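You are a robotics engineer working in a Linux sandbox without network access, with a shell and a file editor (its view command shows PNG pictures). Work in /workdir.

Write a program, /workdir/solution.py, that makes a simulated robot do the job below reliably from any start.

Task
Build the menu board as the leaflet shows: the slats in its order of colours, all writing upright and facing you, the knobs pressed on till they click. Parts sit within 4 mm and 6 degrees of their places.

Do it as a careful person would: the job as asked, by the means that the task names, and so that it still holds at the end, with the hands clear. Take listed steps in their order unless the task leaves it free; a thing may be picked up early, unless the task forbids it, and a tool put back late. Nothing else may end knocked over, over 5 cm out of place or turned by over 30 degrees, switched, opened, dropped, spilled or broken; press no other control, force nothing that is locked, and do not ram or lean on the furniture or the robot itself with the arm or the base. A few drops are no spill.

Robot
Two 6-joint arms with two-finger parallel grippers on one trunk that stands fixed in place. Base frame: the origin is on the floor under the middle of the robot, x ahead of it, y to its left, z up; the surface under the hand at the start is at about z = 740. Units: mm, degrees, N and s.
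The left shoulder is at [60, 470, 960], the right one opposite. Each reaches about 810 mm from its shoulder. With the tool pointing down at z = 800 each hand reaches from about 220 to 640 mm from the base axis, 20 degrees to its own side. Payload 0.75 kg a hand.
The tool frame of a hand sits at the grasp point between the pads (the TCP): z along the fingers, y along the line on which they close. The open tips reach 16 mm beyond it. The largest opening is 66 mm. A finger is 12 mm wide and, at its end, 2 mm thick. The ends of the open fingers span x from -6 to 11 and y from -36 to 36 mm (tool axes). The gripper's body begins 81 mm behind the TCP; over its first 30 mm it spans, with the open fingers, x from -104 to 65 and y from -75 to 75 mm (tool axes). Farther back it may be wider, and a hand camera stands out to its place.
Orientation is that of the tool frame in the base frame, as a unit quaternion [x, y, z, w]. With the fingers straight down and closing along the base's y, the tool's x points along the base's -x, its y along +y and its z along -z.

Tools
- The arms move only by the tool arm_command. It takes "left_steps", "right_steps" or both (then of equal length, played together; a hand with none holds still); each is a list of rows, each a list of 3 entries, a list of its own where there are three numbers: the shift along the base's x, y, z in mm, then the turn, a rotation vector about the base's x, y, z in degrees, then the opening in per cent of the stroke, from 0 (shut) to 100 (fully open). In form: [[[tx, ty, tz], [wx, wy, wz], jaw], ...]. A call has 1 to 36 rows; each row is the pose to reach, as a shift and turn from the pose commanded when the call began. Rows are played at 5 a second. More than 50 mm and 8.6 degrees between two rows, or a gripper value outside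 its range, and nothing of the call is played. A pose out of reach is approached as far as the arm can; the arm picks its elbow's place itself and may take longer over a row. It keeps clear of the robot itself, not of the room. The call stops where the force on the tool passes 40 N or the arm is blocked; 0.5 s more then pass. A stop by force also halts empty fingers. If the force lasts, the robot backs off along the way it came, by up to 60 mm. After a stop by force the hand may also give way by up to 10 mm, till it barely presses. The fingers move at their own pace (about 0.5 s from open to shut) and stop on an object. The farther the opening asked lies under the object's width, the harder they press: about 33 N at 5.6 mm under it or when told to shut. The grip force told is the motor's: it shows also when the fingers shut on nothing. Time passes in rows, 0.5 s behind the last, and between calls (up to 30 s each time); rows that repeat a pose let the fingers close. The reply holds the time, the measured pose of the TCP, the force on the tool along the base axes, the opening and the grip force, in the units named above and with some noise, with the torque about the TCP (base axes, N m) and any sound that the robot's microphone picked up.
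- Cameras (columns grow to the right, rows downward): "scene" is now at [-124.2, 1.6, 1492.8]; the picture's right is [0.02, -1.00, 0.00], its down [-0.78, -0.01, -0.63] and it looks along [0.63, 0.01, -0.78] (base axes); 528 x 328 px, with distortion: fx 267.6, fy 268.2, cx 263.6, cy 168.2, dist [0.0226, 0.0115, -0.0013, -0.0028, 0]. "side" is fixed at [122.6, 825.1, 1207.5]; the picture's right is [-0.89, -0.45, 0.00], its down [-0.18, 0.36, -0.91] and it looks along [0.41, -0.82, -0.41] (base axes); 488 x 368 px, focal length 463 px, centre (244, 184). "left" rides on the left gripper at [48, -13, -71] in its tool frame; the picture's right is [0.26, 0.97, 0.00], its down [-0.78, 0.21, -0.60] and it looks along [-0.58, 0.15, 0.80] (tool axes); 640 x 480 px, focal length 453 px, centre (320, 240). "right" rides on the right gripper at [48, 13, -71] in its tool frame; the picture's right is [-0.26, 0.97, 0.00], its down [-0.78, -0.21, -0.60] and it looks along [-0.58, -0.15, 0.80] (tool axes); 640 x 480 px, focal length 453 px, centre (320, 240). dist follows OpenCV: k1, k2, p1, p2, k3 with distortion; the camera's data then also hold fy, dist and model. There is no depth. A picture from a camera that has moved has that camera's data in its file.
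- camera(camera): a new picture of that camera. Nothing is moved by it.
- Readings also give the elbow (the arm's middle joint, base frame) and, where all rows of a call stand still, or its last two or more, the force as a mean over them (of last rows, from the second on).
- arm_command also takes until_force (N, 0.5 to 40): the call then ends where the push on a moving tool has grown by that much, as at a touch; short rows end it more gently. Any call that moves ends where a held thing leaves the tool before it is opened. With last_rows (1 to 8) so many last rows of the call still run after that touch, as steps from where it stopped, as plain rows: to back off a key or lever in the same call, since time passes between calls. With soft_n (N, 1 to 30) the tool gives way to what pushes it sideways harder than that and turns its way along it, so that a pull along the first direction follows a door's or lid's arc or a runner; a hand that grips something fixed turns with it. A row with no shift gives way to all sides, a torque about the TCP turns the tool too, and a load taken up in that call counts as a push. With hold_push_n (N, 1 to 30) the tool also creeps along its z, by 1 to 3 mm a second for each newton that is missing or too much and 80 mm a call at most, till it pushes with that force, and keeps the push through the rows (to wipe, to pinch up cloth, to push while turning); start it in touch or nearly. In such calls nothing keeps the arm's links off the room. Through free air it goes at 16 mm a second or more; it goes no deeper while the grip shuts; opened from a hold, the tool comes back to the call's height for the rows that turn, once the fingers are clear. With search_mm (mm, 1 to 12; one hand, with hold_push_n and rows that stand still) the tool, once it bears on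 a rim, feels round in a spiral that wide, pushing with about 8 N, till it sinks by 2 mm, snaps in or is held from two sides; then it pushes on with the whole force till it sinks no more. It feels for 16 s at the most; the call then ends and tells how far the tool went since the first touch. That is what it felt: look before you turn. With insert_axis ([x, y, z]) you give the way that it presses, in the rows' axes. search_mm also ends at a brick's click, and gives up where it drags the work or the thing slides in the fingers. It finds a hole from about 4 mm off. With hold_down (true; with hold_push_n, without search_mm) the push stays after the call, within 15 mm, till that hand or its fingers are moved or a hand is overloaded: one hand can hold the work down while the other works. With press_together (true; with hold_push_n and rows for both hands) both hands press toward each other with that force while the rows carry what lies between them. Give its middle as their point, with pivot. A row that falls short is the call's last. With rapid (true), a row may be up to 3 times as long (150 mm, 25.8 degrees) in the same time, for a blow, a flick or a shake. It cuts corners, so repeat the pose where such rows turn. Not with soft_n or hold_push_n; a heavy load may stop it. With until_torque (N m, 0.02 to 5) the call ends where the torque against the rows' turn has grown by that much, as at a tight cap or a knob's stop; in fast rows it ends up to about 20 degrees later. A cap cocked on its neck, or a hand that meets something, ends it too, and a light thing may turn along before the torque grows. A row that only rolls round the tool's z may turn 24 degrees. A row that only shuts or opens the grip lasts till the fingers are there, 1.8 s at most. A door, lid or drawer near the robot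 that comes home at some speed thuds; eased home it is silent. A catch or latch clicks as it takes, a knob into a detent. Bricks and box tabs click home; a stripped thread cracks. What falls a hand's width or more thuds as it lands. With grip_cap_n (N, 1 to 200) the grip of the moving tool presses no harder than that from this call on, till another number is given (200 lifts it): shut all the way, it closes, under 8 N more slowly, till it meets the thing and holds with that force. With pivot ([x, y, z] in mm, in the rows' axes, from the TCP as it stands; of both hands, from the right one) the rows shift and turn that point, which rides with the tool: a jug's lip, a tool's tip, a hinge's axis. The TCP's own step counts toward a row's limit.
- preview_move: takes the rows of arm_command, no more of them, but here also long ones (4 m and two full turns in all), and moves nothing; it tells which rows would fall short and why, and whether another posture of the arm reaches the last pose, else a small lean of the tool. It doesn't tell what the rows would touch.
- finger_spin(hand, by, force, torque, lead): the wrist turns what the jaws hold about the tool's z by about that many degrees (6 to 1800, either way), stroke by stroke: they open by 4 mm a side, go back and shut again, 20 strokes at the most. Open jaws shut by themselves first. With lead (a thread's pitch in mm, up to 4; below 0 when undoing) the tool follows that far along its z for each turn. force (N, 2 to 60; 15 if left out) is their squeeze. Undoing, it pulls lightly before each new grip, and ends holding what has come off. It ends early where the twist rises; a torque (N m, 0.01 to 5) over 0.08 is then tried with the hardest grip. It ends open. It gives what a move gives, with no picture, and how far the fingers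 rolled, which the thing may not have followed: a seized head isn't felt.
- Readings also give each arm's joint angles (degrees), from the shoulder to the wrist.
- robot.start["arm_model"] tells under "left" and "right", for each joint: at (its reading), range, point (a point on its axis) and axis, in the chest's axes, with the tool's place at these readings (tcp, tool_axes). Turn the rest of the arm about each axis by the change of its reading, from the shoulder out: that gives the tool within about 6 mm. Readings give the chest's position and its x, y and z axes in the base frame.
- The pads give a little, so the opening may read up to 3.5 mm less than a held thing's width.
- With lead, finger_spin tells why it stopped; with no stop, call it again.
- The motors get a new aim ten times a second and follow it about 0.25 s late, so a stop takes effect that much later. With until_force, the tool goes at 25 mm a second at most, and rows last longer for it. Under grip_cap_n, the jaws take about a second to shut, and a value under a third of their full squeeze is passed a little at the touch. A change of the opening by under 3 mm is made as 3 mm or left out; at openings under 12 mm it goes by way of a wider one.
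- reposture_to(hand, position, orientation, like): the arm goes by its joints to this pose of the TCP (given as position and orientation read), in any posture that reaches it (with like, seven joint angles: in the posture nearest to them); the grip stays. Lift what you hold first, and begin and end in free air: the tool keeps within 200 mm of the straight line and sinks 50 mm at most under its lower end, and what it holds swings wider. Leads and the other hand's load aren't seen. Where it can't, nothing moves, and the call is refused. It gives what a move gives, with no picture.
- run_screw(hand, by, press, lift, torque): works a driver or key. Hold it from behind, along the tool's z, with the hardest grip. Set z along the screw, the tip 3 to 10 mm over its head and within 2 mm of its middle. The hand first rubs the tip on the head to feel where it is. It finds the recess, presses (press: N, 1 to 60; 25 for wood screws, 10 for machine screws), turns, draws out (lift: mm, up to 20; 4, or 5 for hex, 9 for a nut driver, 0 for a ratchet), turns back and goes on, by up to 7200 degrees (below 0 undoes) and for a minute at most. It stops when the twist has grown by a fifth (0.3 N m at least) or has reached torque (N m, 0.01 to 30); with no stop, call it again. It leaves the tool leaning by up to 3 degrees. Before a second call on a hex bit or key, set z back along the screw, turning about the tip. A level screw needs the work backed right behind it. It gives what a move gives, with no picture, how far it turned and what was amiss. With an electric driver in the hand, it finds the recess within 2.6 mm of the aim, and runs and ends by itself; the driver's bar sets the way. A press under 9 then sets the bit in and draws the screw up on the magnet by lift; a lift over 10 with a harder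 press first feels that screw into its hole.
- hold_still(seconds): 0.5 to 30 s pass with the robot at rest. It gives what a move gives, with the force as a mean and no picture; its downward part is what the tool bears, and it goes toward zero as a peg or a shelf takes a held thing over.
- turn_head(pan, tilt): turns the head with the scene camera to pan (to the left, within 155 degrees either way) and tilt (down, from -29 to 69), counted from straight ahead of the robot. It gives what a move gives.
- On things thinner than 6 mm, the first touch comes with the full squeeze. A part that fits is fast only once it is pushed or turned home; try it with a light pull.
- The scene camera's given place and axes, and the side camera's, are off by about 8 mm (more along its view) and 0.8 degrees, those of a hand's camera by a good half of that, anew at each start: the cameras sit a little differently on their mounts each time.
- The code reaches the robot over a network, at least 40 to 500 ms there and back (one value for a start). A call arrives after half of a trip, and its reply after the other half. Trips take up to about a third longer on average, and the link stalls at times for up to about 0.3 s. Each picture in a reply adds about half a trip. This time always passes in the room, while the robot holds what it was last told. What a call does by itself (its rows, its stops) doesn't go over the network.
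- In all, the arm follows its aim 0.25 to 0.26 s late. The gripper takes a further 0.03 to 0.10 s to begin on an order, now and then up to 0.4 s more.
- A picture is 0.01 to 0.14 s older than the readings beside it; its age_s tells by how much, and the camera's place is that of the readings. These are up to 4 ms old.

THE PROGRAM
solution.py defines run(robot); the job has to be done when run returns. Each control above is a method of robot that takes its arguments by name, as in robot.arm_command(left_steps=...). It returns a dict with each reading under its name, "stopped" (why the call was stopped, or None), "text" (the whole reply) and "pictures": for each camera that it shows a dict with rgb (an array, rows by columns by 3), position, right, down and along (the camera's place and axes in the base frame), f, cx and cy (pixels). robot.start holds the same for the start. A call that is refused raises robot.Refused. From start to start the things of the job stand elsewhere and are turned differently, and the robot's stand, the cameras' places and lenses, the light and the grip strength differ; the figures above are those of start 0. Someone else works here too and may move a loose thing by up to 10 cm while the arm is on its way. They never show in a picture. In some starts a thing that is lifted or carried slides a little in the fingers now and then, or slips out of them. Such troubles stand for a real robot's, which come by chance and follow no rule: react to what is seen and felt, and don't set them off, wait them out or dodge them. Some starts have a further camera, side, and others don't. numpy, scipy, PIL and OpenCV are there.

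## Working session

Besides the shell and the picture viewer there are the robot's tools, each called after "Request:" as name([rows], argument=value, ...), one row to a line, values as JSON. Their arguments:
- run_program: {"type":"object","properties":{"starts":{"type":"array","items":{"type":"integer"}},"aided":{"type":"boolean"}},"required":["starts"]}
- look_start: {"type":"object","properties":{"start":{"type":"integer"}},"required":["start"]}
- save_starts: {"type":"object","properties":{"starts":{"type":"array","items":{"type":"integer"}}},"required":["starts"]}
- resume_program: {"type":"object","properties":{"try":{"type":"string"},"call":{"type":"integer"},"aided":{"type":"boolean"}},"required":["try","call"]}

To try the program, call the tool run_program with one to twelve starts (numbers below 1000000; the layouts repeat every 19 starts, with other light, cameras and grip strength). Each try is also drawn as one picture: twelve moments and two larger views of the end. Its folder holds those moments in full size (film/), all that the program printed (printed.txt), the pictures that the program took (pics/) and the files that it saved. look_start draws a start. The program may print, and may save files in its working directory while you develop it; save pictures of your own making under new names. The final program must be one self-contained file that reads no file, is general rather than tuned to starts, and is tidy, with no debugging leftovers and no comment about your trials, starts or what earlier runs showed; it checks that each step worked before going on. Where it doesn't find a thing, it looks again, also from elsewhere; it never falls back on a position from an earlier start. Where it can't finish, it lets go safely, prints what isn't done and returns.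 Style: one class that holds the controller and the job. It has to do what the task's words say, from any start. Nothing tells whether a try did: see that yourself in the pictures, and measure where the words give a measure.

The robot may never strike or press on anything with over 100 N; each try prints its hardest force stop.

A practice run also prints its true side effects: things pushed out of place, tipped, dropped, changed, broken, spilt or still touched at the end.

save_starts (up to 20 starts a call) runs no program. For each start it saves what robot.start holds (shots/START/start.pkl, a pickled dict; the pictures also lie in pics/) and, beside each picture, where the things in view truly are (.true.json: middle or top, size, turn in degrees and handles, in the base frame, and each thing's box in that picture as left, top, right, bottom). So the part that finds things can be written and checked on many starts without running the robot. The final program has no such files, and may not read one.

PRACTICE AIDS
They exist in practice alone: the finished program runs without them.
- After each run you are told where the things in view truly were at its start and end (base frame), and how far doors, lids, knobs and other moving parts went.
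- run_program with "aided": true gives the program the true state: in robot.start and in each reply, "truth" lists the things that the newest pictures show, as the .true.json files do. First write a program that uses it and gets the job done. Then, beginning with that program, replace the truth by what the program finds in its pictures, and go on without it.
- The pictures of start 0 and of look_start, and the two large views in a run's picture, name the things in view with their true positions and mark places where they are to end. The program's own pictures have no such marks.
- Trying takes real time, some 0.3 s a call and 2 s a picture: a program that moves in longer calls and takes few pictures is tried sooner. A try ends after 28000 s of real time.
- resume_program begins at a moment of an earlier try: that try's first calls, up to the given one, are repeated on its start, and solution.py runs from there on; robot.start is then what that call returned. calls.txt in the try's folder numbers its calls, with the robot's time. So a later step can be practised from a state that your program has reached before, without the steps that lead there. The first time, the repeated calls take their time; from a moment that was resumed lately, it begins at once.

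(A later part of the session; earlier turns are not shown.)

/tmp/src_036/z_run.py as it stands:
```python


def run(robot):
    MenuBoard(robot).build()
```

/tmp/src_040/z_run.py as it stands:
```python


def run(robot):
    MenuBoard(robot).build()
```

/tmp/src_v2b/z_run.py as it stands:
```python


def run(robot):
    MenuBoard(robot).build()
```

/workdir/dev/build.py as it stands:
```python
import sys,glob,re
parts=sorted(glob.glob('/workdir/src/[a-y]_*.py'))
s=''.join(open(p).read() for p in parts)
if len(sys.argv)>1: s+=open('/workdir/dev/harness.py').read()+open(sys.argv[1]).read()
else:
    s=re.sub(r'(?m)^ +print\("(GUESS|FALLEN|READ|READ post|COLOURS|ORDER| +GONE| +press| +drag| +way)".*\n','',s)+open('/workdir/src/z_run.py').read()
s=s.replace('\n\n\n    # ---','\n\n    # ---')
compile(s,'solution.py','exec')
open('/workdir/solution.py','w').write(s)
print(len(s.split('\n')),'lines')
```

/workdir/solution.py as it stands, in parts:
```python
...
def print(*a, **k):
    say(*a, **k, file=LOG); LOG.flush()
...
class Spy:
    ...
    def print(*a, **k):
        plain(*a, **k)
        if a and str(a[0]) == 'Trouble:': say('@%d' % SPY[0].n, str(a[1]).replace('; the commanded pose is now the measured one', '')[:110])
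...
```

Request:
run_program(starts=[82,83,84,85,87,78], aided=true)

```text
start 82: the program ran to its end; ended at 265 s after 130 calls; force stops 0; side effects: none; picture: runs/052_start82/film.png
truly, at the start (base frame, mm): menu board foot middle [494.0, -25.0, 755.0], turned -111.0 degrees; grooved post middle [390.0, -386.0, 839.0], turned -79.0 degrees; grooved post middle [469.0, -371.0, 839.0], turned -79.0 degrees; grooved post middle [548.0, -356.0, 839.0], turned -79.0 degrees; dish slat middle [491.0, 314.0, 761.0], turned -70.0 degrees; dish slat middle [378.0, 273.0, 761.0], turned -70.0 degrees; dish slat middle [548.0, 334.0, 761.0], turned -70.0 degrees; dish slat middle [435.0, 294.0, 761.0], turned -70.0 degrees; price slat middle [449.0, -240.0, 761.0], turned -96.0 degrees; price slat middle [569.0, -253.0, 761.0], turned -96.0 degrees; price slat middle [390.0, -234.0, 761.0], turned -96.0 degrees; price slat middle [509.0, -247.0, 761.0], turned -96.0 degrees; top rail middle [296.0, 46.0, 753.0], turned -94.0 degrees; post knob middle [358.0, 64.0, 753.0], turned 108.0 degrees; post knob middle [302.0, -346.0, 753.0], turned -172.0 degrees; post knob middle [261.0, -364.0, 753.0], turned -101.0 degrees
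truly, at the end (base frame, mm): menu board foot middle [426.0, -16.0, 755.0], turned -90.0 degrees; grooved post middle [390.0, -386.0, 839.0], turned -79.0 degrees; grooved post middle [469.0, -371.0, 839.0], turned -79.0 degrees; grooved post middle [548.0, -356.0, 839.0], turned -79.0 degrees; dish slat middle [491.0, 314.0, 761.0], turned -70.0 degrees; dish slat middle [378.0, 273.0, 761.0], turned -70.0 degrees; dish slat middle [548.0, 334.0, 761.0], turned -70.0 degrees; dish slat middle [435.0, 294.0, 761.0], turned -70.0 degrees; price slat middle [449.0, -240.0, 761.0], turned -96.0 degrees; price slat middle [569.0, -253.0, 761.0], turned -96.0 degrees; price slat middle [390.0, -234.0, 761.0], turned -96.0 degrees; price slat middle [509.0, -247.0, 761.0], turned -96.0 degrees; top rail middle [296.0, 46.0, 753.0], turned -94.0 degrees; post knob middle [291.0, -154.0, 753.0], turned 153.0 degrees; post knob middle [302.0, -346.0, 753.0], turned -172.0 degrees; post knob middle [261.0, -364.0, 753.0], turned -101.0 degrees
capped
calls 129
END fitted 0 pressed [] calls 0

start 83: the program ran to its end; ended at 383 s after 167 calls; force stops 0; side effects: none; picture: runs/052_start83/film.png
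truly, at the start (base frame, mm): menu board foot middle [547.0, 38.0, 755.0], turned 65.0 degrees; grooved post middle [444.0, -302.0, 839.0], turned -89.0 degrees; grooved post middle [524.0, -301.0, 839.0], turned -89.0 degrees; grooved post middle [604.0, -300.0, 839.0], turned -89.0 degrees; dish slat middle [494.0, 315.0, 761.0], turned -84.0 degrees; dish slat middle [375.0, 304.0, 761.0], turned -84.0 degrees; dish slat middle [554.0, 321.0, 761.0], turned -84.0 degrees; dish slat middle [435.0, 310.0, 761.0], turned -84.0 degrees; price slat middle [466.0, -188.0, 761.0], turned -99.0 degrees; price slat middle [585.0, -207.0, 761.0], turned -99.0 degrees; price slat middle [407.0, -179.0, 761.0], turned -99.0 degrees; price slat middle [525.0, -198.0, 761.0], turned -99.0 degrees; top rail middle [296.0, 161.0, 753.0], turned -92.0 degrees; post knob middle [443.0, -419.0, 753.0], turned 178.0 degrees; post knob middle [360.0, -339.0, 753.0], turned 23.0 degrees; post knob middle [341.0, -404.0, 753.0], turned -64.0 degrees
truly, at the end (base frame, mm): menu board foot middle [431.0, 47.0, 755.0], turned -59.0 degrees; grooved post middle [444.0, -302.0, 839.0], turned -89.0 degrees; grooved post middle [524.0, -301.0, 839.0], turned -89.0 degrees; grooved post middle [604.0, -300.0, 839.0], turned -89.0 degrees; dish slat middle [494.0, 315.0, 761.0], turned -84.0 degrees; dish slat middle [375.0, 304.0, 761.0], turned -84.0 degrees; dish slat middle [554.0, 321.0, 761.0], turned -84.0 degrees; dish slat middle [435.0, 310.0, 761.0], turned -84.0 degrees; price slat middle [466.0, -188.0, 761.0], turned -99.0 degrees; price slat middle [585.0, -207.0, 761.0], turned -99.0 degrees; price slat middle [407.0, -179.0, 761.0], turned -99.0 degrees; price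 slat middle [525.0, -198.0, 761.0], turned -99.0 degrees; top rail middle [471.0, 457.0, 753.0], turned -3.0 degrees; post knob middle [443.0, -419.0, 753.0], turned 178.0 degrees; post knob middle [360.0, -339.0, 753.0], turned 23.0 degrees; post knob middle [341.0, -404.0, 753.0], turned -64.0 degrees
@99 the right arm was stopped: stopped in row 18 (right hand): the held thing left the tool
capped
calls 166
END fitted 0 pressed [] calls 0

start 84: the program ran to its end; ended at 267 s after 126 calls; force stops 0; side effects: none; picture: runs/052_start84/film.png
truly, at the start (base frame, mm): menu board foot middle [480.0, -44.0, 755.0], turned -70.0 degrees; grooved post middle [495.0, -397.0, 839.0], turned -79.0 degrees; grooved post middle [574.0, -382.0, 839.0], turned -79.0 degrees; grooved post middle [652.0, -367.0, 839.0], turned -79.0 degrees; dish slat middle [611.0, 309.0, 761.0], turned -66.0 degrees; dish slat middle [501.0, 260.0, 761.0], turned -66.0 degrees; dish slat middle [666.0, 333.0, 761.0], turned -66.0 degrees; dish slat middle [556.0, 284.0, 761.0], turned -66.0 degrees; price slat middle [431.0, -255.0, 761.0], turned -89.0 degrees; price slat middle [551.0, -254.0, 761.0], turned -89.0 degrees; price slat middle [371.0, -256.0, 761.0], turned -89.0 degrees; price slat middle [491.0, -254.0, 761.0], turned -89.0 degrees; top rail middle [336.0, -18.0, 753.0], turned 88.0 degrees; post knob middle [345.0, -346.0, 753.0], turned -127.0 degrees; post knob middle [367.0, -392.0, 753.0], turned -92.0 degrees; post knob middle [403.0, -488.0, 753.0], turned -1.0 degrees
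truly, at the end (base frame, mm): menu board foot middle [426.0, -21.0, 755.0], turned -91.0 degrees; grooved post middle [495.0, -397.0, 839.0], turned -79.0 degrees; grooved post middle [574.0, -382.0, 839.0], turned -79.0 degrees; grooved post middle [652.0, -367.0, 839.0], turned -79.0 degrees; dish slat middle [611.0, 309.0, 761.0], turned -66.0 degrees; dish slat middle [501.0, 260.0, 761.0], turned -66.0 degrees; dish slat middle [666.0, 333.0, 761.0], turned -66.0 degrees; dish slat middle [556.0, 284.0, 761.0], turned -66.0 degrees; price slat middle [431.0, -255.0, 761.0], turned -89.0 degrees; price slat middle [551.0, -254.0, 761.0], turned -89.0 degrees; price slat middle [371.0, -256.0, 761.0], turned -89.0 degrees; price slat middle [491.0, -254.0, 761.0], turned -89.0 degrees; top rail middle [336.0, -79.0, 753.0], turned 88.0 degrees; post knob middle [345.0, -346.0, 753.0], turned -127.0 degrees; post knob middle [367.0, -392.0, 753.0], turned -92.0 degrees; post knob middle [403.0, -488.0, 753.0], turned -1.0 degrees
capped
calls 125
END fitted 0 pressed [] calls 0

start 85: the program ran to its end; ended at 355 s after 162 calls; force stops 0; side effects: none; picture: runs/052_start85/film.png
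truly, at the start (base frame, mm): menu board foot middle [491.0, -12.0, 755.0], turned 48.0 degrees; grooved post middle [283.0, -385.0, 839.0], turned -86.0 degrees; grooved post middle [363.0, -379.0, 839.0], turned -86.0 degrees; grooved post middle [443.0, -374.0, 839.0], turned -86.0 degrees; dish slat middle [432.0, 247.0, 761.0], turned -80.0 degrees; dish slat middle [314.0, 226.0, 761.0], turned -80.0 degrees; dish slat middle [491.0, 258.0, 761.0], turned -80.0 degrees; dish slat middle [373.0, 236.0, 761.0], turned -80.0 degrees; price slat middle [359.0, -251.0, 761.0], turned -79.0 degrees; price slat middle [477.0, -228.0, 761.0], turned -79.0 degrees; price slat middle [300.0, -263.0, 761.0], turned -79.0 degrees; price slat middle [418.0, -240.0, 761.0], turned -79.0 degrees; top rail middle [317.0, -40.0, 753.0], turned -90.0 degrees; post knob middle [255.0, -68.0, 753.0], turned 125.0 degrees; post knob middle [607.0, -304.0, 753.0], turned -96.0 degrees; post knob middle [420.0, -466.0, 753.0], turned -2.0 degrees
truly, at the end (base frame, mm): menu board foot middle [336.0, -20.0, 755.0], turned -90.0 degrees; grooved post middle [283.0, -385.0, 839.0], turned -86.0 degrees; grooved post middle [363.0, -379.0, 839.0], turned -86.0 degrees; grooved post middle [443.0, -374.0, 839.0], turned -86.0 degrees; dish slat middle [432.0, 247.0, 761.0], turned -80.0 degrees; dish slat middle [314.0, 226.0, 761.0], turned -80.0 degrees; dish slat middle [491.0, 258.0, 761.0], turned -80.0 degrees; dish slat middle [373.0, 236.0, 761.0], turned -80.0 degrees; price slat middle [359.0, -251.0, 761.0], turned -79.0 degrees; price slat middle [477.0, -228.0, 761.0], turned -79.0 degrees; price slat middle [300.0, -263.0, 761.0], turned -79.0 degrees; price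 slat middle [418.0, -240.0, 761.0], turned -79.0 degrees; top rail middle [459.0, 395.0, 753.0], turned 0.0 degrees; post knob middle [494.0, -455.0, 753.0], turned 125.0 degrees; post knob middle [607.0, -304.0, 753.0], turned -96.0 degrees; post knob middle [420.0, -466.0, 753.0], turned -2.0 degrees
capped
calls 161
END fitted 0 pressed [] calls 0

start 87: the program ran to its end; ended at 203 s after 90 calls; force stops 0; side effects: none; picture: runs/052_start87/film.png
truly, at the start (base frame, mm): menu board foot middle [455.0, 41.0, 755.0], turned -83.0 degrees; grooved post middle [273.0, -311.0, 839.0], turned -118.0 degrees; grooved post middle [344.0, -348.0, 839.0], turned -118.0 degrees; grooved post middle [415.0, -385.0, 839.0], turned -118.0 degrees; dish slat middle [364.0, 296.0, 761.0], turned -94.0 degrees; dish slat middle [245.0, 305.0, 761.0], turned -94.0 degrees; dish slat middle [424.0, 292.0, 761.0], turned -94.0 degrees; dish slat middle [305.0, 300.0, 761.0], turned -94.0 degrees; price slat middle [423.0, -208.0, 761.0], turned -86.0 degrees; price slat middle [542.0, -199.0, 761.0], turned -86.0 degrees; price slat middle [363.0, -213.0, 761.0], turned -86.0 degrees; price slat middle [483.0, -204.0, 761.0], turned -86.0 degrees; top rail middle [296.0, 17.0, 753.0], turned 90.0 degrees; post knob middle [286.0, -225.0, 753.0], turned -89.0 degrees; post knob middle [221.0, -68.0, 753.0], turned 93.0 degrees; post knob middle [356.0, -77.0, 753.0], turned -38.0 degrees
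truly, at the end (base frame, mm): menu board foot middle [452.0, 13.0, 755.0], turned -90.0 degrees; grooved post middle [273.0, -311.0, 839.0], turned -118.0 degrees; grooved post middle [344.0, -348.0, 839.0], turned -118.0 degrees; grooved post middle [415.0, -385.0, 839.0], turned -118.0 degrees; dish slat middle [364.0, 296.0, 761.0], turned -94.0 degrees; dish slat middle [245.0, 305.0, 761.0], turned -94.0 degrees; dish slat middle [424.0, 292.0, 761.0], turned -94.0 degrees; dish slat middle [305.0, 300.0, 761.0], turned -94.0 degrees; price slat middle [423.0, -208.0, 761.0], turned -86.0 degrees; price slat middle [542.0, -199.0, 761.0], turned -86.0 degrees; price slat middle [363.0, -213.0, 761.0], turned -86.0 degrees; price slat middle [483.0, -204.0, 761.0], turned -86.0 degrees; top rail middle [296.0, 17.0, 753.0], turned 90.0 degrees; post knob middle [286.0, -225.0, 753.0], turned -89.0 degrees; post knob middle [221.0, -68.0, 753.0], turned 93.0 degrees; post knob middle [356.0, -77.0, 753.0], turned -38.0 degrees
capped
calls 89
END fitted 0 pressed [] calls 0

start 78: the program ran to its end; ended at 427 s after 167 calls; force stops 0; side effects: menu foot is still touched; picture: runs/052_start78/film.png
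truly, at the start (base frame, mm): menu board foot middle [567.0, -58.0, 755.0], turned 65.0 degrees; grooved post middle [452.0, -409.0, 839.0], turned -95.0 degrees; grooved post middle [531.0, -415.0, 839.0], turned -95.0 degrees; grooved post middle [611.0, -422.0, 839.0], turned -95.0 degrees; dish slat middle [489.0, 313.0, 761.0], turned -75.0 degrees; dish slat middle [374.0, 282.0, 761.0], turned -75.0 degrees; dish slat middle [547.0, 329.0, 761.0], turned -75.0 degrees; dish slat middle [432.0, 297.0, 761.0], turned -75.0 degrees; price slat middle [554.0, -287.0, 761.0], turned -103.0 degrees; price slat middle [672.0, -313.0, 761.0], turned -103.0 degrees; price slat middle [496.0, -274.0, 761.0], turned -103.0 degrees; price slat middle [613.0, -300.0, 761.0], turned -103.0 degrees; top rail middle [285.0, 106.0, 753.0], turned 92.0 degrees; post knob middle [370.0, -65.0, 753.0], turned 42.0 degrees; post knob middle [383.0, -145.0, 753.0], turned -6.0 degrees; post knob middle [433.0, -101.0, 753.0], turned -163.0 degrees
truly, at the end (base frame, mm): menu board foot middle [522.0, -88.0, 755.0], turned 46.0 degrees; grooved post middle [452.0, -409.0, 839.0], turned -95.0 degrees; grooved post middle [531.0, -415.0, 839.0], turned -95.0 degrees; grooved post middle [611.0, -422.0, 839.0], turned -95.0 degrees; dish slat middle [489.0, 313.0, 761.0], turned -75.0 degrees; dish slat middle [374.0, 282.0, 761.0], turned -75.0 degrees; dish slat middle [547.0, 329.0, 761.0], turned -75.0 degrees; dish slat middle [432.0, 297.0, 761.0], turned -75.0 degrees; price slat middle [554.0, -287.0, 761.0], turned -103.0 degrees; price slat middle [672.0, -313.0, 761.0], turned -103.0 degrees; price slat middle [496.0, -274.0, 761.0], turned -103.0 degrees;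 price slat middle [613.0, -300.0, 761.0], turned -103.0 degrees; top rail middle [571.0, 173.0, 753.0], turned -133.0 degrees; post knob middle [305.0, 190.0, 753.0], turned 177.0 degrees; post knob middle [423.0, -332.0, 753.0], turned -6.0 degrees; post knob middle [455.0, 444.0, 753.0], turned -164.0 degrees
capped
calls 166
END fitted 0 pressed [] calls 0
```

```bash
cd /workdir/runs; for s in 82 83 84 85 87 78; do echo == $s; grep -h "CLOSE.*foot\|  drag\|Trouble" 052_start$s/log.txt | cut -c1-140; done
```

```text
== 82
   CLOSE 97 left foot gap 21.0 width 21.5 tips [-139.97    1.03    6.52] skew -13 f [-6.9, 4.4, 2.6]
   drag [437.22 -25.73 -60.  ] [446.6 -18.7 754.7] yaw -62.8 tilt 0.5 [6.0, 0.0, 3.0]
   drag [434.55 -27.35 -57.25] [445.1 -19.5 754.8] yaw -59.8 tilt 0.4 [0.4, 7.2, 6.7]
   CLOSE 120 right foot gap 21.3 width 21.5 tips [139.28   0.51   5.33] skew 13 f [-1.9, 1.1, 4.8]
   drag [407.15  -4.11 -90.  ] [421.9 -13.7 754.9] yaw -90.2 tilt 0.5 [7.7, 1.1, 0.6]
== 83
   CLOSE 95 right foot gap 21.3 width 21.5 tips [-139.94    0.      4.6 ] skew -13 f [-0.4, 1.2, 3.7]
   drag [501.67  14.53  45.  ] [514.6  12.8 755.7] yaw 44.5 tilt 0.8 [8.1, 5.2, 0.5]
Trouble: the right arm was stopped: stopped in row 18 (right hand): the held thing left the tool; the commanded pose is now the measured one
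   CLOSE 121 right foot gap 21.6 width 21.5 tips [-139.94    1.17    3.97] skew -13 f [2.2, 0.2, 2.1]
   drag [428.58  13.83   0.  ] [435.3   9.  756.1] yaw 0.4 tilt 0.7 [-1.3, -8.5, 3.0]
   drag [430.79  30.65 -15.  ] [433.   32.3 756.3] yaw -13.5 tilt 0.8 [-3.0, -12.2, 1.6]
   drag [431.25  32.28 -16.49] [433.   34.1 756.4] yaw -15.1 tilt 0.7 [-4.3, -12.3, 2.0]
   CLOSE 150 left foot gap 21.3 width 21.5 tips [-139.61    0.85    4.88] skew -13 f [1.8, -1.5, 7.9]
   drag [445.15  57.7  -45.  ] [434.2  56.3 754.6] yaw -44.9 tilt 0.5 [-10.4, 5.5, 10.4]
   drag [470.15  14.4  -45.  ] [478.6  26.4 755.1] yaw -44.1 tilt 0.4 [5.3, -1.4, -3.4]
   drag [394.87  38.44 -30.  ] [397.5  47.  754.7] yaw -29.1 tilt 0.4 [2.6, -3.1, -6.6]
   drag [431.16  40.58 -60.  ] [430.4  49.3 755. ] yaw -59.0 tilt 0.3 [-4.6, 4.1, -0.4]
== 84
   CLOSE 69 right foot gap 21.2 width 21.5 tips [139.67  -0.04   5.69] skew 13 f [2.3, 0.5, 5.9]
   drag [445.85  49.69 -69.77] [464.9  29.7 754.8] yaw -71.1 tilt 0.4 [-4.4, -8.2, 2.3]
   drag [414.72  44.14 -90.  ] [416.5  48.1 755.3] yaw -90.0 tilt 0.3 [5.0, 6.1, -1.8]
   drag [414.72  19.14 -90.  ] [410.4  28.4 755. ] yaw -89.0 tilt 0.4 [3.7, 7.8, -0.2]
   CLOSE 110 right foot gap 21.2 width 21.5 tips [140.51   0.1    6.13] skew 13 f [1.1, 0.2, 6.3]
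   drag [456.39  -9.58 -60.  ] [453.8  -6.7 754.8] yaw -60.0 tilt 0.4 [1.4, 3.2, -2.2]
   drag [423.89 -18.29 -90.  ] [426.5 -22.1 755. ] yaw -88.4 tilt 0.4 [6.9, 1.8, -2.3]
   drag [422.06 -18.26 -91.61] [426.1 -22.4 755.1] yaw -90.4 tilt 0.5 [8.2, 2.8, -1.7]
== 85
   CLOSE 115 right foot gap 19.2 width 19.3 tips [-140.08   -0.6     6.84] skew 0 f [1.2, 1.9, 7.9]
   drag [434.04 -71.91  45.  ] [434.5 -71.6 755.5] yaw 45.0 tilt 0.6 [-0.8, -1.0, -3.5]
   drag [440.   -25.94   0.  ] [432.5 -23.6 755. ] yaw 0.7 tilt 0.4 [-4.8, -4.8, 0.1]
   drag [452.05 -70.94  30.  ] [453.8 -74.3 755.5] yaw 29.2 tilt 0.5 [4.6, 3.8, -3.0]
   drag [423.91 -34.12 -15.  ] [422.8 -32.8 755.6] yaw -14.3 tilt 0.3 [-1.2, -6.8, -1.5]
   drag [406.26 -11.97 -30.  ] [405.6 -10.7 756.4] yaw -29.7 tilt 0.4 [-3.4, -8.7, -2.2]
   CLOSE 146 right foot gap 19.2 width 19.3 tips [139.83  -0.15   6.12] skew 0 f [-6.6, -4.2, 2.2]
   drag [358.57 -18.77 -75.  ] [356.5 -28.  755.4] yaw -73.7 tilt 0.5 [-3.7, -5.4, 1.8]
   drag [341.75 -20.99 -90.  ] [337.6 -25.7 755.3] yaw -88.0 tilt 0.1 [2.4, 0.9, 0.8]
   drag [339.5  -20.95 -91.98] [333. -25. 755.] yaw -90.6 tilt 0.4 [3.0, 1.4, -0.3]
== 87
   CLOSE 77 right foot gap 21.1 width 21.5 tips [140.14  -0.61   5.56] skew 13 f [-1.8, -1.5, 4.3]
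   drag [454.72  16.95 -90.  ] [455.2  16.4 754.8] yaw -88.4 tilt 0.5 [6.0, 4.3, -1.0]
   drag [452.93  16.98 -91.58] [455.7  15.4 756. ] yaw -90.4 tilt 0.8 [5.2, 2.7, 1.7]
== 78
   CLOSE 164 right foot gap 21.8 width 21.5 tips [-140.2     1.42    3.19] skew -13 f [-1.2, -0.5, 4.8]
```

```bash
cd /workdir; python3 dev/build.py; grep -n "print(\|show(" solution.py; cp solution.py dev/solution_v3.py; cp -r src dev/src_v3; python3 - <<'EOF'
import ast,sys
src=open('/workdir/solution.py').read()
t=ast.parse(src)
names={n.id for n in ast.walk(t) if isinstance(n,ast.Name) and isinstance(n.ctx,ast.Load)}|{n.attr for n in ast.walk(t) if isinstance(n,ast.Attribute)}
print('unused:',[n.name for n in ast.walk(t) if isinstance(n,ast.FunctionDef) and n.name not in names])
print(max(len(l) for l in src.split('\n')))
EOF
```

```text
2041 lines
2018:            print("Trouble:", trouble)
2036:        print("Not done: " + "; ".join(undone) if undone else "The menu board is built.")
unused: ['run', '__init__']
161
```

Request:
run_program(starts=[88,89,90,91,92,93,94,95,96,97,98,99])

```text
start 88: the program ran to its end; ended at 1254 s after 823 calls; force stops 0; side effects: none; picture: runs/053_start88/film.png
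truly, at the start (base frame, mm): menu board foot middle [523.0, -32.0, 755.0], turned 77.0 degrees; grooved post middle [433.0, -418.0, 839.0], turned -87.0 degrees; grooved post middle [513.0, -413.0, 839.0], turned -87.0 degrees; grooved post middle [593.0, -409.0, 839.0], turned -87.0 degrees; dish slat middle [403.0, 265.0, 761.0], turned -65.0 degrees; dish slat middle [294.0, 215.0, 761.0], turned -65.0 degrees; dish slat middle [457.0, 290.0, 761.0], turned -65.0 degrees; dish slat middle [348.0, 240.0, 761.0], turned -65.0 degrees; price slat middle [408.0, -303.0, 761.0], turned -99.0 degrees; price slat middle [527.0, -320.0, 761.0], turned -99.0 degrees; price slat middle [349.0, -294.0, 761.0], turned -99.0 degrees; price slat middle [467.0, -312.0, 761.0], turned -99.0 degrees; top rail middle [302.0, -48.0, 753.0], turned -116.0 degrees; post knob middle [286.0, -406.0, 753.0], turned -127.0 degrees; post knob middle [273.0, -455.0, 753.0], turned 111.0 degrees; post knob middle [252.0, -342.0, 753.0], turned -110.0 degrees
truly, at the end (base frame, mm): menu board foot middle [386.0, -30.0, 755.0], turned -90.0 degrees; grooved post middle [385.0, -154.0, 843.0], turned 90.0 degrees; grooved post middle [386.0, -75.0, 843.0], turned -90.0 degrees; grooved post middle [387.0, 94.0, 843.0], turned -90.0 degrees; dish slat middle [386.0, 9.0, 786.0], turned -90.0 degrees; dish slat middle [387.0, 10.0, 818.0], turned -91.0 degrees; dish slat middle [387.0, 9.0, 849.0], turned -90.0 degrees; dish slat middle [387.0, 9.0, 881.0], turned -91.0 degrees; price slat middle [385.0, -115.0, 786.0], turned -90.0 degrees; price slat middle [386.0, -115.0, 818.0], turned -91.0 degrees; price slat middle [386.0, -114.0, 849.0], turned -90.0 degrees; price slat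 middle [385.0, -114.0, 881.0], turned -90.0 degrees; top rail middle [387.0, -30.0, 912.0], turned -90.0 degrees; post knob middle [387.0, 94.0, 938.0], turned 12.0 degrees; post knob middle [385.0, -154.0, 938.0], turned 110.0 degrees; post knob middle [386.0, -75.0, 938.0], turned 27.0 degrees
The menu board is built.

start 89: the program ran to its end; ended at 1132 s after 766 calls; force stops 0; side effects: none; picture: runs/053_start89/film.png
truly, at the start (base frame, mm): menu board foot middle [496.0, 82.0, 755.0], turned -141.0 degrees; grooved post middle [349.0, -331.0, 839.0], turned -87.0 degrees; grooved post middle [429.0, -327.0, 839.0], turned -87.0 degrees; grooved post middle [509.0, -323.0, 839.0], turned -87.0 degrees; dish slat middle [399.0, 356.0, 761.0], turned -73.0 degrees; dish slat middle [284.0, 321.0, 761.0], turned -73.0 degrees; dish slat middle [456.0, 374.0, 761.0], turned -73.0 degrees; dish slat middle [342.0, 338.0, 761.0], turned -73.0 degrees; price slat middle [434.0, -148.0, 761.0], turned -82.0 degrees; price slat middle [553.0, -131.0, 761.0], turned -82.0 degrees; price slat middle [375.0, -156.0, 761.0], turned -82.0 degrees; price slat middle [494.0, -139.0, 761.0], turned -82.0 degrees; top rail middle [307.0, 58.0, 753.0], turned 89.0 degrees; post knob middle [250.0, -7.0, 753.0], turned 163.0 degrees; post knob middle [257.0, 70.0, 753.0], turned 140.0 degrees; post knob middle [459.0, -447.0, 753.0], turned -38.0 degrees
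truly, at the end (base frame, mm): menu board foot middle [391.0, 51.0, 755.0], turned -90.0 degrees; grooved post middle [391.0, 175.0, 843.0], turned -90.0 degrees; grooved post middle [392.0, -73.0, 843.0], turned 90.0 degrees; grooved post middle [392.0, 6.0, 843.0], turned 90.0 degrees; dish slat middle [391.0, 91.0, 786.0], turned -90.0 degrees; dish slat middle [391.0, 90.0, 818.0], turned -90.0 degrees; dish slat middle [391.0, 89.0, 849.0], turned -90.0 degrees; dish slat middle [391.0, 90.0, 881.0], turned -90.0 degrees; price slat middle [391.0, -34.0, 786.0], turned -90.0 degrees; price slat middle [392.0, -34.0, 818.0], turned -90.0 degrees; price slat middle [392.0, -33.0, 849.0], turned -89.0 degrees; price slat middle [392.0, -33.0, 881.0], turned -90.0 degrees; top rail middle [392.0, 50.0, 912.0], turned -90.0 degrees; post knob middle [392.0, 6.0, 938.0], turned -58.0 degrees; post knob middle [391.0, 175.0, 938.0], turned 145.0 degrees; post knob middle [392.0, -73.0, 938.0], turned -35.0 degrees
The menu board is built.

start 90: the program ran to its end; ended at 2727 s after 1323 calls; force stops 0; side effects: none; picture: runs/053_start90/film.png
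truly, at the start (base frame, mm): menu board foot middle [442.0, -4.0, 755.0], turned -95.0 degrees; grooved post middle [274.0, -356.0, 839.0], turned -88.0 degrees; grooved post middle [354.0, -352.0, 839.0], turned -88.0 degrees; grooved post middle [434.0, -349.0, 839.0], turned -88.0 degrees; dish slat middle [377.0, 276.0, 761.0], turned -73.0 degrees; dish slat middle [263.0, 241.0, 761.0], turned -73.0 degrees; dish slat middle [435.0, 293.0, 761.0], turned -73.0 degrees; dish slat middle [320.0, 258.0, 761.0], turned -73.0 degrees; price slat middle [380.0, -242.0, 761.0], turned -82.0 degrees; price slat middle [499.0, -226.0, 761.0], turned -82.0 degrees; price slat middle [321.0, -250.0, 761.0], turned -82.0 degrees; price slat middle [440.0, -234.0, 761.0], turned -82.0 degrees; top rail middle [238.0, -58.0, 753.0], turned 80.0 degrees; post knob middle [379.0, -456.0, 753.0], turned -68.0 degrees; post knob middle [345.0, -103.0, 753.0], turned -130.0 degrees; post knob middle [289.0, -486.0, 753.0], turned -34.0 degrees
truly, at the end (base frame, mm): menu board foot middle [434.0, -4.0, 755.0], turned -90.0 degrees; grooved post middle [434.0, 120.0, 843.0], turned 90.0 degrees; grooved post middle [434.0, -49.0, 843.0], turned 89.0 degrees; grooved post middle [434.0, -128.0, 843.0], turned 91.0 degrees; dish slat middle [434.0, 36.0, 786.0], turned -90.0 degrees; dish slat middle [326.0, 106.0, 743.0], turned -59.0 degrees; dish slat middle [434.0, 294.0, 761.0], turned -73.0 degrees; dish slat middle [319.0, 259.0, 761.0], turned -73.0 degrees; price slat middle [434.0, -88.0, 786.0], turned -90.0 degrees; price slat middle [497.0, -227.0, 761.0], turned -82.0 degrees; price slat middle [318.0, -251.0, 761.0], turned -82.0 degrees; price slat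 middle [437.0, -235.0, 761.0], turned -82.0 degrees; top rail middle [238.0, -58.0, 753.0], turned 80.0 degrees; post knob middle [379.0, -456.0, 753.0], turned -68.0 degrees; post knob middle [345.0, -103.0, 753.0], turned -130.0 degrees; post knob middle [289.0, -486.0, 753.0], turned -34.0 degrees
Trouble: the left arm was stopped: stopped in row 6 (left hand): the held thing left the tool; the commanded pose is now the measured one
Trouble: not found: dish
Trouble: not found: dish
Trouble: not found: dish
Trouble: not found: dish
Trouble: not found: dish
Trouble: not found: dish
Trouble: not found: dish
Not done: 3 x dish not fitted; 3 x price not fitted; 1 x rail not fitted; 3 x knob not fitted

start 91: the program ran to its end; ended at 1413 s after 845 calls; force stops 0; side effects: none; picture: runs/053_start91/film.png
truly, at the start (base frame, mm): menu board foot middle [379.0, -63.0, 755.0], turned -7.0 degrees; grooved post middle [360.0, -480.0, 839.0], turned -87.0 degrees; grooved post middle [440.0, -477.0, 839.0], turned -87.0 degrees; grooved post middle [520.0, -473.0, 839.0], turned -87.0 degrees; dish slat middle [469.0, 167.0, 761.0], turned -91.0 degrees; dish slat middle [349.0, 170.0, 761.0], turned -91.0 degrees; dish slat middle [529.0, 166.0, 761.0], turned -91.0 degrees; dish slat middle [409.0, 168.0, 761.0], turned -91.0 degrees; price slat middle [437.0, -347.0, 761.0], turned -82.0 degrees; price slat middle [556.0, -329.0, 761.0], turned -82.0 degrees; price slat middle [378.0, -356.0, 761.0], turned -82.0 degrees; price slat middle [496.0, -338.0, 761.0], turned -82.0 degrees; top rail middle [613.0, -116.0, 753.0], turned 100.0 degrees; post knob middle [452.0, -257.0, 753.0], turned -145.0 degrees; post knob middle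 [325.0, -261.0, 753.0], turned 51.0 degrees; post knob middle [261.0, -477.0, 753.0], turned 155.0 degrees
truly, at the end (base frame, mm): menu board foot middle [391.0, -72.0, 755.0], turned -89.0 degrees; grooved post middle [391.0, -117.0, 843.0], turned -89.0 degrees; grooved post middle [390.0, 52.0, 843.0], turned 91.0 degrees; grooved post middle [392.0, -196.0, 843.0], turned 91.0 degrees; dish slat middle [391.0, -33.0, 786.0], turned -89.0 degrees; dish slat middle [390.0, -32.0, 818.0], turned -89.0 degrees; dish slat middle [391.0, -33.0, 849.0], turned -90.0 degrees; dish slat middle [391.0, -32.0, 881.0], turned -89.0 degrees; price slat middle [392.0, -156.0, 786.0], turned -90.0 degrees; price slat middle [392.0, -156.0, 818.0], turned -90.0 degrees; price slat middle [392.0, -156.0, 849.0], turned -90.0 degrees; price slat middle [391.0, -157.0, 881.0], turned -90.0 degrees; top rail middle [390.0, -72.0, 912.0], turned -89.0 degrees; post knob middle [390.0, 52.0, 938.0], turned -6.0 degrees; post knob middle [391.0, -117.0, 938.0], turned 59.0 degrees; post knob middle [392.0, -197.0, 938.0], turned 161.0 degrees
The menu board is built.

start 92: the program ran to its end; ended at 1433 s after 793 calls; force stops 0; side effects: none; picture: runs/053_start92/film.png
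truly, at the start (base frame, mm): menu board foot middle [531.0, -3.0, 755.0], turned -83.0 degrees; grooved post middle [360.0, -293.0, 839.0], turned -93.0 degrees; grooved post middle [439.0, -298.0, 839.0], turned -93.0 degrees; grooved post middle [519.0, -302.0, 839.0], turned -93.0 degrees; dish slat middle [503.0, 286.0, 761.0], turned -99.0 degrees; dish slat middle [385.0, 305.0, 761.0], turned -99.0 degrees; dish slat middle [563.0, 277.0, 761.0], turned -99.0 degrees; dish slat middle [444.0, 296.0, 761.0], turned -99.0 degrees; price slat middle [447.0, -215.0, 761.0], turned -90.0 degrees; price slat middle [567.0, -215.0, 761.0], turned -90.0 degrees; price slat middle [387.0, -215.0, 761.0], turned -90.0 degrees; price slat middle [507.0, -215.0, 761.0], turned -90.0 degrees; top rail middle [377.0, 52.0, 753.0], turned 69.0 degrees; post knob middle [288.0, -306.0, 753.0], turned -98.0 degrees; post knob middle [470.0, -398.0, 753.0], turned 42.0 degrees; post knob middle [415.0, -122.0, 753.0], turned 57.0 degrees
truly, at the end (base frame, mm): menu board foot middle [397.0, -15.0, 755.0], turned -89.0 degrees; grooved post middle [394.0, 109.0, 843.0], turned 92.0 degrees; grooved post middle [398.0, -60.0, 843.0], turned -88.0 degrees; grooved post middle [400.0, -139.0, 843.0], turned -88.0 degrees; dish slat middle [396.0, 24.0, 786.0], turned -89.0 degrees; dish slat middle [396.0, 24.0, 818.0], turned -89.0 degrees; dish slat middle [396.0, 24.0, 849.0], turned -88.0 degrees; dish slat middle [396.0, 24.0, 881.0], turned -88.0 degrees; price slat middle [399.0, -99.0, 786.0], turned -88.0 degrees; price slat middle [399.0, -100.0, 818.0], turned -89.0 degrees; price slat middle [399.0, -99.0, 849.0], turned -88.0 degrees; price slat middle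 [399.0, -100.0, 881.0], turned -89.0 degrees; top rail middle [396.0, -16.0, 912.0], turned -88.0 degrees; post knob middle [400.0, -139.0, 938.0], turned -93.0 degrees; post knob middle [394.0, 109.0, 938.0], turned 4.0 degrees; post knob middle [398.0, -60.0, 938.0], turned -118.0 degrees
The menu board is built.

start 93: the program ran to its end; ended at 1430 s after 972 calls; force stops 0; side effects: none; picture: runs/053_start93/film.png
truly, at the start (base frame, mm): menu board foot middle [524.0, 3.0, 755.0], turned 91.0 degrees; grooved post middle [341.0, -306.0, 839.0], turned -100.0 degrees; grooved post middle [420.0, -320.0, 839.0], turned -100.0 degrees; grooved post middle [499.0, -333.0, 839.0], turned -100.0 degrees; dish slat middle [460.0, 301.0, 761.0], turned -112.0 degrees; dish slat middle [349.0, 347.0, 761.0], turned -112.0 degrees; dish slat middle [515.0, 278.0, 761.0], turned -112.0 degrees; dish slat middle [404.0, 324.0, 761.0], turned -112.0 degrees; price slat middle [379.0, -216.0, 761.0], turned -87.0 degrees; price slat middle [499.0, -210.0, 761.0], turned -87.0 degrees; price slat middle [319.0, -218.0, 761.0], turned -87.0 degrees; price slat middle [439.0, -213.0, 761.0], turned -87.0 degrees; top rail middle [317.0, 28.0, 753.0], turned 91.0 degrees; post knob middle [553.0, -443.0, 753.0], turned -2.0 degrees; post knob middle [413.0, -3.0, 753.0], turned 51.0 degrees; post knob middle [412.0, -67.0, 753.0], turned 46.0 degrees
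truly, at the end (base frame, mm): menu board foot middle [324.0, 5.0, 755.0], turned -91.0 degrees; grooved post middle [323.0, -40.0, 843.0], turned -92.0 degrees; grooved post middle [327.0, 129.0, 843.0], turned 89.0 degrees; grooved post middle [322.0, -119.0, 843.0], turned -91.0 degrees; dish slat middle [325.0, 44.0, 786.0], turned -91.0 degrees; dish slat middle [325.0, 44.0, 818.0], turned -91.0 degrees; dish slat middle [325.0, 44.0, 849.0], turned -92.0 degrees; dish slat middle [325.0, 44.0, 881.0], turned -91.0 degrees; price slat middle [322.0, -79.0, 786.0], turned -91.0 degrees; price slat middle [322.0, -79.0, 818.0], turned -91.0 degrees; price slat middle [322.0, -79.0, 849.0], turned -91.0 degrees; price slat middle [322.0, -79.0, 881.0], turned -91.0 degrees; top rail middle [324.0, 5.0, 912.0], turned -92.0 degrees; post knob middle [323.0, -40.0, 938.0], turned 2.0 degrees; post knob middle [327.0, 129.0, 938.0], turned -119.0 degrees; post knob middle [322.0, -119.0, 938.0], turned 50.0 degrees
Trouble: the knob isn't where it should be
Trouble: the fingers missed the foot
Trouble: the fingers missed the foot
The menu board is built.

start 94: the program ran to its end; ended at 1516 s after 814 calls; force stops 0; side effects: none; picture: runs/053_start94/film.png
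truly, at the start (base frame, mm): menu board foot middle [531.0, -10.0, 755.0], turned 77.0 degrees; grooved post middle [385.0, -373.0, 839.0], turned -112.0 degrees; grooved post middle [459.0, -403.0, 839.0], turned -112.0 degrees; grooved post middle [533.0, -433.0, 839.0], turned -112.0 degrees; dish slat middle [466.0, 308.0, 761.0], turned -67.0 degrees; dish slat middle [356.0, 260.0, 761.0], turned -67.0 degrees; dish slat middle [521.0, 332.0, 761.0], turned -67.0 degrees; dish slat middle [411.0, 284.0, 761.0], turned -67.0 degrees; price slat middle [363.0, -264.0, 761.0], turned -83.0 degrees; price slat middle [482.0, -250.0, 761.0], turned -83.0 degrees; price slat middle [303.0, -271.0, 761.0], turned -83.0 degrees; price slat middle [422.0, -257.0, 761.0], turned -83.0 degrees; top rail middle [323.0, -33.0, 753.0], turned -73.0 degrees; post knob middle [253.0, -501.0, 753.0], turned -166.0 degrees; post knob middle [313.0, -350.0, 753.0], turned 72.0 degrees; post knob middle [421.0, -138.0, 753.0], turned -33.0 degrees
truly, at the end (base frame, mm): menu board foot middle [364.0, -3.0, 755.0], turned -90.0 degrees; grooved post middle [364.0, -48.0, 843.0], turned -90.0 degrees; grooved post middle [363.0, 121.0, 843.0], turned 91.0 degrees; grooved post middle [365.0, -127.0, 843.0], turned 91.0 degrees; dish slat middle [364.0, 37.0, 786.0], turned -90.0 degrees; dish slat middle [364.0, 37.0, 818.0], turned -89.0 degrees; dish slat middle [364.0, 36.0, 849.0], turned -89.0 degrees; dish slat middle [364.0, 36.0, 881.0], turned -90.0 degrees; price slat middle [365.0, -87.0, 786.0], turned -90.0 degrees; price slat middle [364.0, -87.0, 818.0], turned -90.0 degrees; price slat middle [364.0, -88.0, 849.0], turned -90.0 degrees; price slat middle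 [364.0, -88.0, 881.0], turned -90.0 degrees; top rail middle [364.0, -3.0, 912.0], turned -90.0 degrees; post knob middle [365.0, -128.0, 938.0], turned -32.0 degrees; post knob middle [364.0, -48.0, 938.0], turned 121.0 degrees; post knob middle [363.0, 121.0, 938.0], turned 109.0 degrees
The menu board is built.

start 95: the program ran to its end; ended at 1390 s after 857 calls; force stops 0; side effects: none; picture: runs/053_start95/film.png
truly, at the start (base frame, mm): menu board foot middle [556.0, -10.0, 755.0], turned -134.0 degrees; grooved post middle [346.0, -315.0, 839.0], turned -98.0 degrees; grooved post middle [425.0, -326.0, 839.0], turned -98.0 degrees; grooved post middle [505.0, -337.0, 839.0], turned -98.0 degrees; dish slat middle [458.0, 287.0, 761.0], turned -101.0 degrees; dish slat middle [340.0, 311.0, 761.0], turned -101.0 degrees; dish slat middle [517.0, 276.0, 761.0], turned -101.0 degrees; dish slat middle [399.0, 299.0, 761.0], turned -101.0 degrees; price slat middle [474.0, -229.0, 761.0], turned -95.0 degrees; price slat middle [593.0, -240.0, 761.0], turned -95.0 degrees; price slat middle [414.0, -224.0, 761.0], turned -95.0 degrees; price slat middle [534.0, -234.0, 761.0], turned -95.0 degrees; top rail middle [372.0, 30.0, 753.0], turned 95.0 degrees; post knob middle [658.0, -353.0, 753.0], turned -168.0 degrees; post knob middle [308.0, -64.0, 753.0], turned 155.0 degrees; post knob middle [309.0, -170.0, 753.0], turned -25.0 degrees
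truly, at the end (base frame, mm): menu board foot middle [421.0, 30.0, 755.0], turned -90.0 degrees; grooved post middle [421.0, -15.0, 843.0], turned 90.0 degrees; grooved post middle [422.0, 154.0, 843.0], turned -90.0 degrees; grooved post middle [420.0, -94.0, 843.0], turned 90.0 degrees; dish slat middle [421.0, 69.0, 786.0], turned -90.0 degrees; dish slat middle [421.0, 69.0, 818.0], turned -90.0 degrees; dish slat middle [421.0, 69.0, 849.0], turned -90.0 degrees; dish slat middle [422.0, 70.0, 881.0], turned -90.0 degrees; price slat middle [421.0, -55.0, 786.0], turned -90.0 degrees; price slat middle [420.0, -55.0, 818.0], turned -90.0 degrees; price slat middle [421.0, -54.0, 849.0], turned -90.0 degrees; price slat middle [421.0, -55.0, 881.0], turned -90.0 degrees; top rail middle [422.0, 30.0, 912.0], turned -90.0 degrees; post knob middle [420.0, -94.0, 938.0], turned -163.0 degrees; post knob middle [421.0, -15.0, 938.0], turned -57.0 degrees; post knob middle [422.0, 154.0, 938.0], turned -18.0 degrees
The menu board is built.

start 96: the program ran to its end; ended at 1325 s after 806 calls; force stops 0; side effects: none; picture: runs/053_start96/film.png
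truly, at the start (base frame, mm): menu board foot middle [489.0, -10.0, 755.0], turned -96.0 degrees; grooved post middle [469.0, -324.0, 839.0], turned -97.0 degrees; grooved post middle [549.0, -334.0, 839.0], turned -97.0 degrees; grooved post middle [628.0, -344.0, 839.0], turned -97.0 degrees; dish slat middle [447.0, 352.0, 761.0], turned -93.0 degrees; dish slat middle [327.0, 357.0, 761.0], turned -93.0 degrees; dish slat middle [506.0, 349.0, 761.0], turned -93.0 degrees; dish slat middle [387.0, 355.0, 761.0], turned -93.0 degrees; price slat middle [410.0, -232.0, 761.0], turned -83.0 degrees; price slat middle [529.0, -217.0, 761.0], turned -83.0 degrees; price slat middle [350.0, -240.0, 761.0], turned -83.0 degrees; price slat middle [469.0, -225.0, 761.0], turned -83.0 degrees; top rail middle [249.0, 256.0, 753.0], turned -83.0 degrees; post knob middle [381.0, -38.0, 753.0], turned -160.0 degrees; post knob middle [393.0, 113.0, 753.0], turned 53.0 degrees; post knob middle [305.0, -406.0, 753.0], turned -129.0 degrees
truly, at the end (base frame, mm): menu board foot middle [465.0, -5.0, 755.0], turned -90.0 degrees; grooved post middle [465.0, -50.0, 843.0], turned 90.0 degrees; grooved post middle [465.0, 119.0, 843.0], turned -90.0 degrees; grooved post middle [465.0, -130.0, 843.0], turned -90.0 degrees; dish slat middle [465.0, 33.0, 786.0], turned -90.0 degrees; dish slat middle [465.0, 34.0, 818.0], turned -90.0 degrees; dish slat middle [465.0, 34.0, 849.0], turned -90.0 degrees; dish slat middle [465.0, 34.0, 881.0], turned -90.0 degrees; price slat middle [465.0, -90.0, 786.0], turned -90.0 degrees; price slat middle [465.0, -90.0, 818.0], turned -90.0 degrees; price slat middle [465.0, -89.0, 849.0], turned -90.0 degrees; price slat middle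 [465.0, -90.0, 881.0], turned -90.0 degrees; top rail middle [465.0, -6.0, 912.0], turned -90.0 degrees; post knob middle [465.0, -50.0, 938.0], turned -111.0 degrees; post knob middle [465.0, 119.0, 938.0], turned 13.0 degrees; post knob middle [465.0, -130.0, 938.0], turned 55.0 degrees
Trouble: the left arm was stopped: it fell short
Trouble: the left arm was stopped: it fell short
The menu board is built.

start 97: the program ran to its end; ended at 1507 s after 951 calls; force stops 0; side effects: none; picture: runs/053_start97/film.png
truly, at the start (base frame, mm): menu board foot middle [567.0, -58.0, 755.0], turned 65.0 degrees; grooved post middle [452.0, -409.0, 839.0], turned -95.0 degrees; grooved post middle [531.0, -415.0, 839.0], turned -95.0 degrees; grooved post middle [611.0, -422.0, 839.0], turned -95.0 degrees; dish slat middle [489.0, 313.0, 761.0], turned -75.0 degrees; dish slat middle [374.0, 282.0, 761.0], turned -75.0 degrees; dish slat middle [547.0, 329.0, 761.0], turned -75.0 degrees; dish slat middle [432.0, 297.0, 761.0], turned -75.0 degrees; price slat middle [554.0, -287.0, 761.0], turned -103.0 degrees; price slat middle [672.0, -313.0, 761.0], turned -103.0 degrees; price slat middle [496.0, -274.0, 761.0], turned -103.0 degrees; price slat middle [613.0, -300.0, 761.0], turned -103.0 degrees; top rail middle [285.0, 106.0, 753.0], turned 92.0 degrees; post knob middle [370.0, -65.0, 753.0], turned 42.0 degrees; post knob middle [383.0, -145.0, 753.0], turned -6.0 degrees; post knob middle [433.0, -101.0, 753.0], turned -163.0 degrees
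truly, at the end (base frame, mm): menu board foot middle [385.0, -25.0, 755.0], turned -89.0 degrees; grooved post middle [386.0, -70.0, 843.0], turned 91.0 degrees; grooved post middle [383.0, 99.0, 843.0], turned 92.0 degrees; grooved post middle [387.0, -149.0, 843.0], turned -89.0 degrees; dish slat middle [385.0, 13.0, 786.0], turned -89.0 degrees; dish slat middle [385.0, 14.0, 818.0], turned -89.0 degrees; dish slat middle [385.0, 14.0, 849.0], turned -89.0 degrees; dish slat middle [385.0, 14.0, 881.0], turned -89.0 degrees; price slat middle [386.0, -110.0, 786.0], turned -89.0 degrees; price slat middle [386.0, -109.0, 818.0], turned -90.0 degrees; price slat middle [386.0, -110.0, 849.0], turned -89.0 degrees; price slat middle [386.0, -110.0, 881.0], turned -89.0 degrees; top rail middle [386.0, -24.0, 912.0], turned -89.0 degrees; post knob middle [383.0, 99.0, 938.0], turned -176.0 degrees; post knob middle [387.0, -149.0, 938.0], turned -3.0 degrees; post knob middle [386.0, -70.0, 938.0], turned -154.0 degrees
The menu board is built.

start 98: the program ran to its end; ended at 1266 s after 802 calls; force stops 0; side effects: none; picture: runs/053_start98/film.png
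truly, at the start (base frame, mm): menu board foot middle [531.0, 21.0, 755.0], turned -67.0 degrees; grooved post middle [293.0, -332.0, 839.0], turned -89.0 degrees; grooved post middle [373.0, -330.0, 839.0], turned -89.0 degrees; grooved post middle [453.0, -328.0, 839.0], turned -89.0 degrees; dish slat middle [435.0, 326.0, 761.0], turned -53.0 degrees; dish slat middle [339.0, 254.0, 761.0], turned -53.0 degrees; dish slat middle [482.0, 362.0, 761.0], turned -53.0 degrees; dish slat middle [387.0, 290.0, 761.0], turned -53.0 degrees; price slat middle [357.0, -187.0, 761.0], turned -91.0 degrees; price slat middle [477.0, -189.0, 761.0], turned -91.0 degrees; price slat middle [297.0, -186.0, 761.0], turned -91.0 degrees; price slat middle [417.0, -188.0, 761.0], turned -91.0 degrees; top rail middle [353.0, 3.0, 753.0], turned 82.0 degrees; post knob middle [478.0, -438.0, 753.0], turned -141.0 degrees; post knob middle [599.0, -211.0, 753.0], turned -12.0 degrees; post knob middle [353.0, -424.0, 753.0], turned 130.0 degrees
truly, at the end (base frame, mm): menu board foot middle [382.0, 22.0, 755.0], turned -91.0 degrees; grooved post middle [383.0, 146.0, 843.0], turned 90.0 degrees; grooved post middle [382.0, -23.0, 843.0], turned -91.0 degrees; grooved post middle [381.0, -103.0, 843.0], turned -90.0 degrees; dish slat middle [382.0, 60.0, 786.0], turned -90.0 degrees; dish slat middle [383.0, 61.0, 818.0], turned -91.0 degrees; dish slat middle [383.0, 61.0, 849.0], turned -90.0 degrees; dish slat middle [383.0, 61.0, 881.0], turned -91.0 degrees; price slat middle [381.0, -64.0, 786.0], turned -91.0 degrees; price slat middle [381.0, -63.0, 818.0], turned -91.0 degrees; price slat middle [381.0, -63.0, 849.0], turned -91.0 degrees; price slat middle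 [381.0, -63.0, 881.0], turned -90.0 degrees; top rail middle [383.0, 21.0, 912.0], turned -91.0 degrees; post knob middle [383.0, 146.0, 938.0], turned 178.0 degrees; post knob middle [381.0, -103.0, 938.0], turned -15.0 degrees; post knob middle [382.0, -23.0, 938.0], turned -89.0 degrees
The menu board is built.

start 99: the program ran to its end; ended at 1441 s after 853 calls; force stops 0; side effects: none; picture: runs/053_start99/film.png
truly, at the start (base frame, mm): menu board foot middle [530.0, 4.0, 755.0], turned 131.0 degrees; grooved post middle [381.0, -363.0, 839.0], turned -89.0 degrees; grooved post middle [461.0, -361.0, 839.0], turned -89.0 degrees; grooved post middle [541.0, -359.0, 839.0], turned -89.0 degrees; dish slat middle [528.0, 301.0, 761.0], turned -72.0 degrees; dish slat middle [414.0, 265.0, 761.0], turned -72.0 degrees; dish slat middle [586.0, 319.0, 761.0], turned -72.0 degrees; dish slat middle [471.0, 283.0, 761.0], turned -72.0 degrees; price slat middle [508.0, -208.0, 761.0], turned -101.0 degrees; price slat middle [626.0, -232.0, 761.0], turned -101.0 degrees; price slat middle [449.0, -196.0, 761.0], turned -101.0 degrees; price slat middle [567.0, -220.0, 761.0], turned -101.0 degrees; top rail middle [360.0, -36.0, 753.0], turned -88.0 degrees; post knob middle [311.0, -5.0, 753.0], turned 109.0 degrees; post knob middle [326.0, -233.0, 753.0], turned 139.0 degrees; post knob middle [302.0, -379.0, 753.0], turned -46.0 degrees
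truly, at the end (base frame, mm): menu board foot middle [368.0, 5.0, 755.0], turned -89.0 degrees; grooved post middle [369.0, -40.0, 843.0], turned 91.0 degrees; grooved post middle [367.0, 129.0, 843.0], turned 91.0 degrees; grooved post middle [369.0, -119.0, 843.0], turned 90.0 degrees; dish slat middle [368.0, 43.0, 786.0], turned -89.0 degrees; dish slat middle [368.0, 44.0, 818.0], turned -89.0 degrees; dish slat middle [368.0, 45.0, 849.0], turned -90.0 degrees; dish slat middle [368.0, 44.0, 881.0], turned -89.0 degrees; price slat middle [369.0, -80.0, 786.0], turned -89.0 degrees; price slat middle [369.0, -80.0, 818.0], turned -90.0 degrees; price slat middle [369.0, -80.0, 849.0], turned -89.0 degrees; price slat middle [369.0, -80.0, 881.0], turned -90.0 degrees; top rail middle [368.0, 4.0, 912.0], turned -89.0 degrees; post knob middle [367.0, 129.0, 938.0], turned -20.0 degrees; post knob middle [369.0, -40.0, 938.0], turned -81.0 degrees; post knob middle [369.0, -120.0, 938.0], turned -42.0 degrees
The menu board is built.
```

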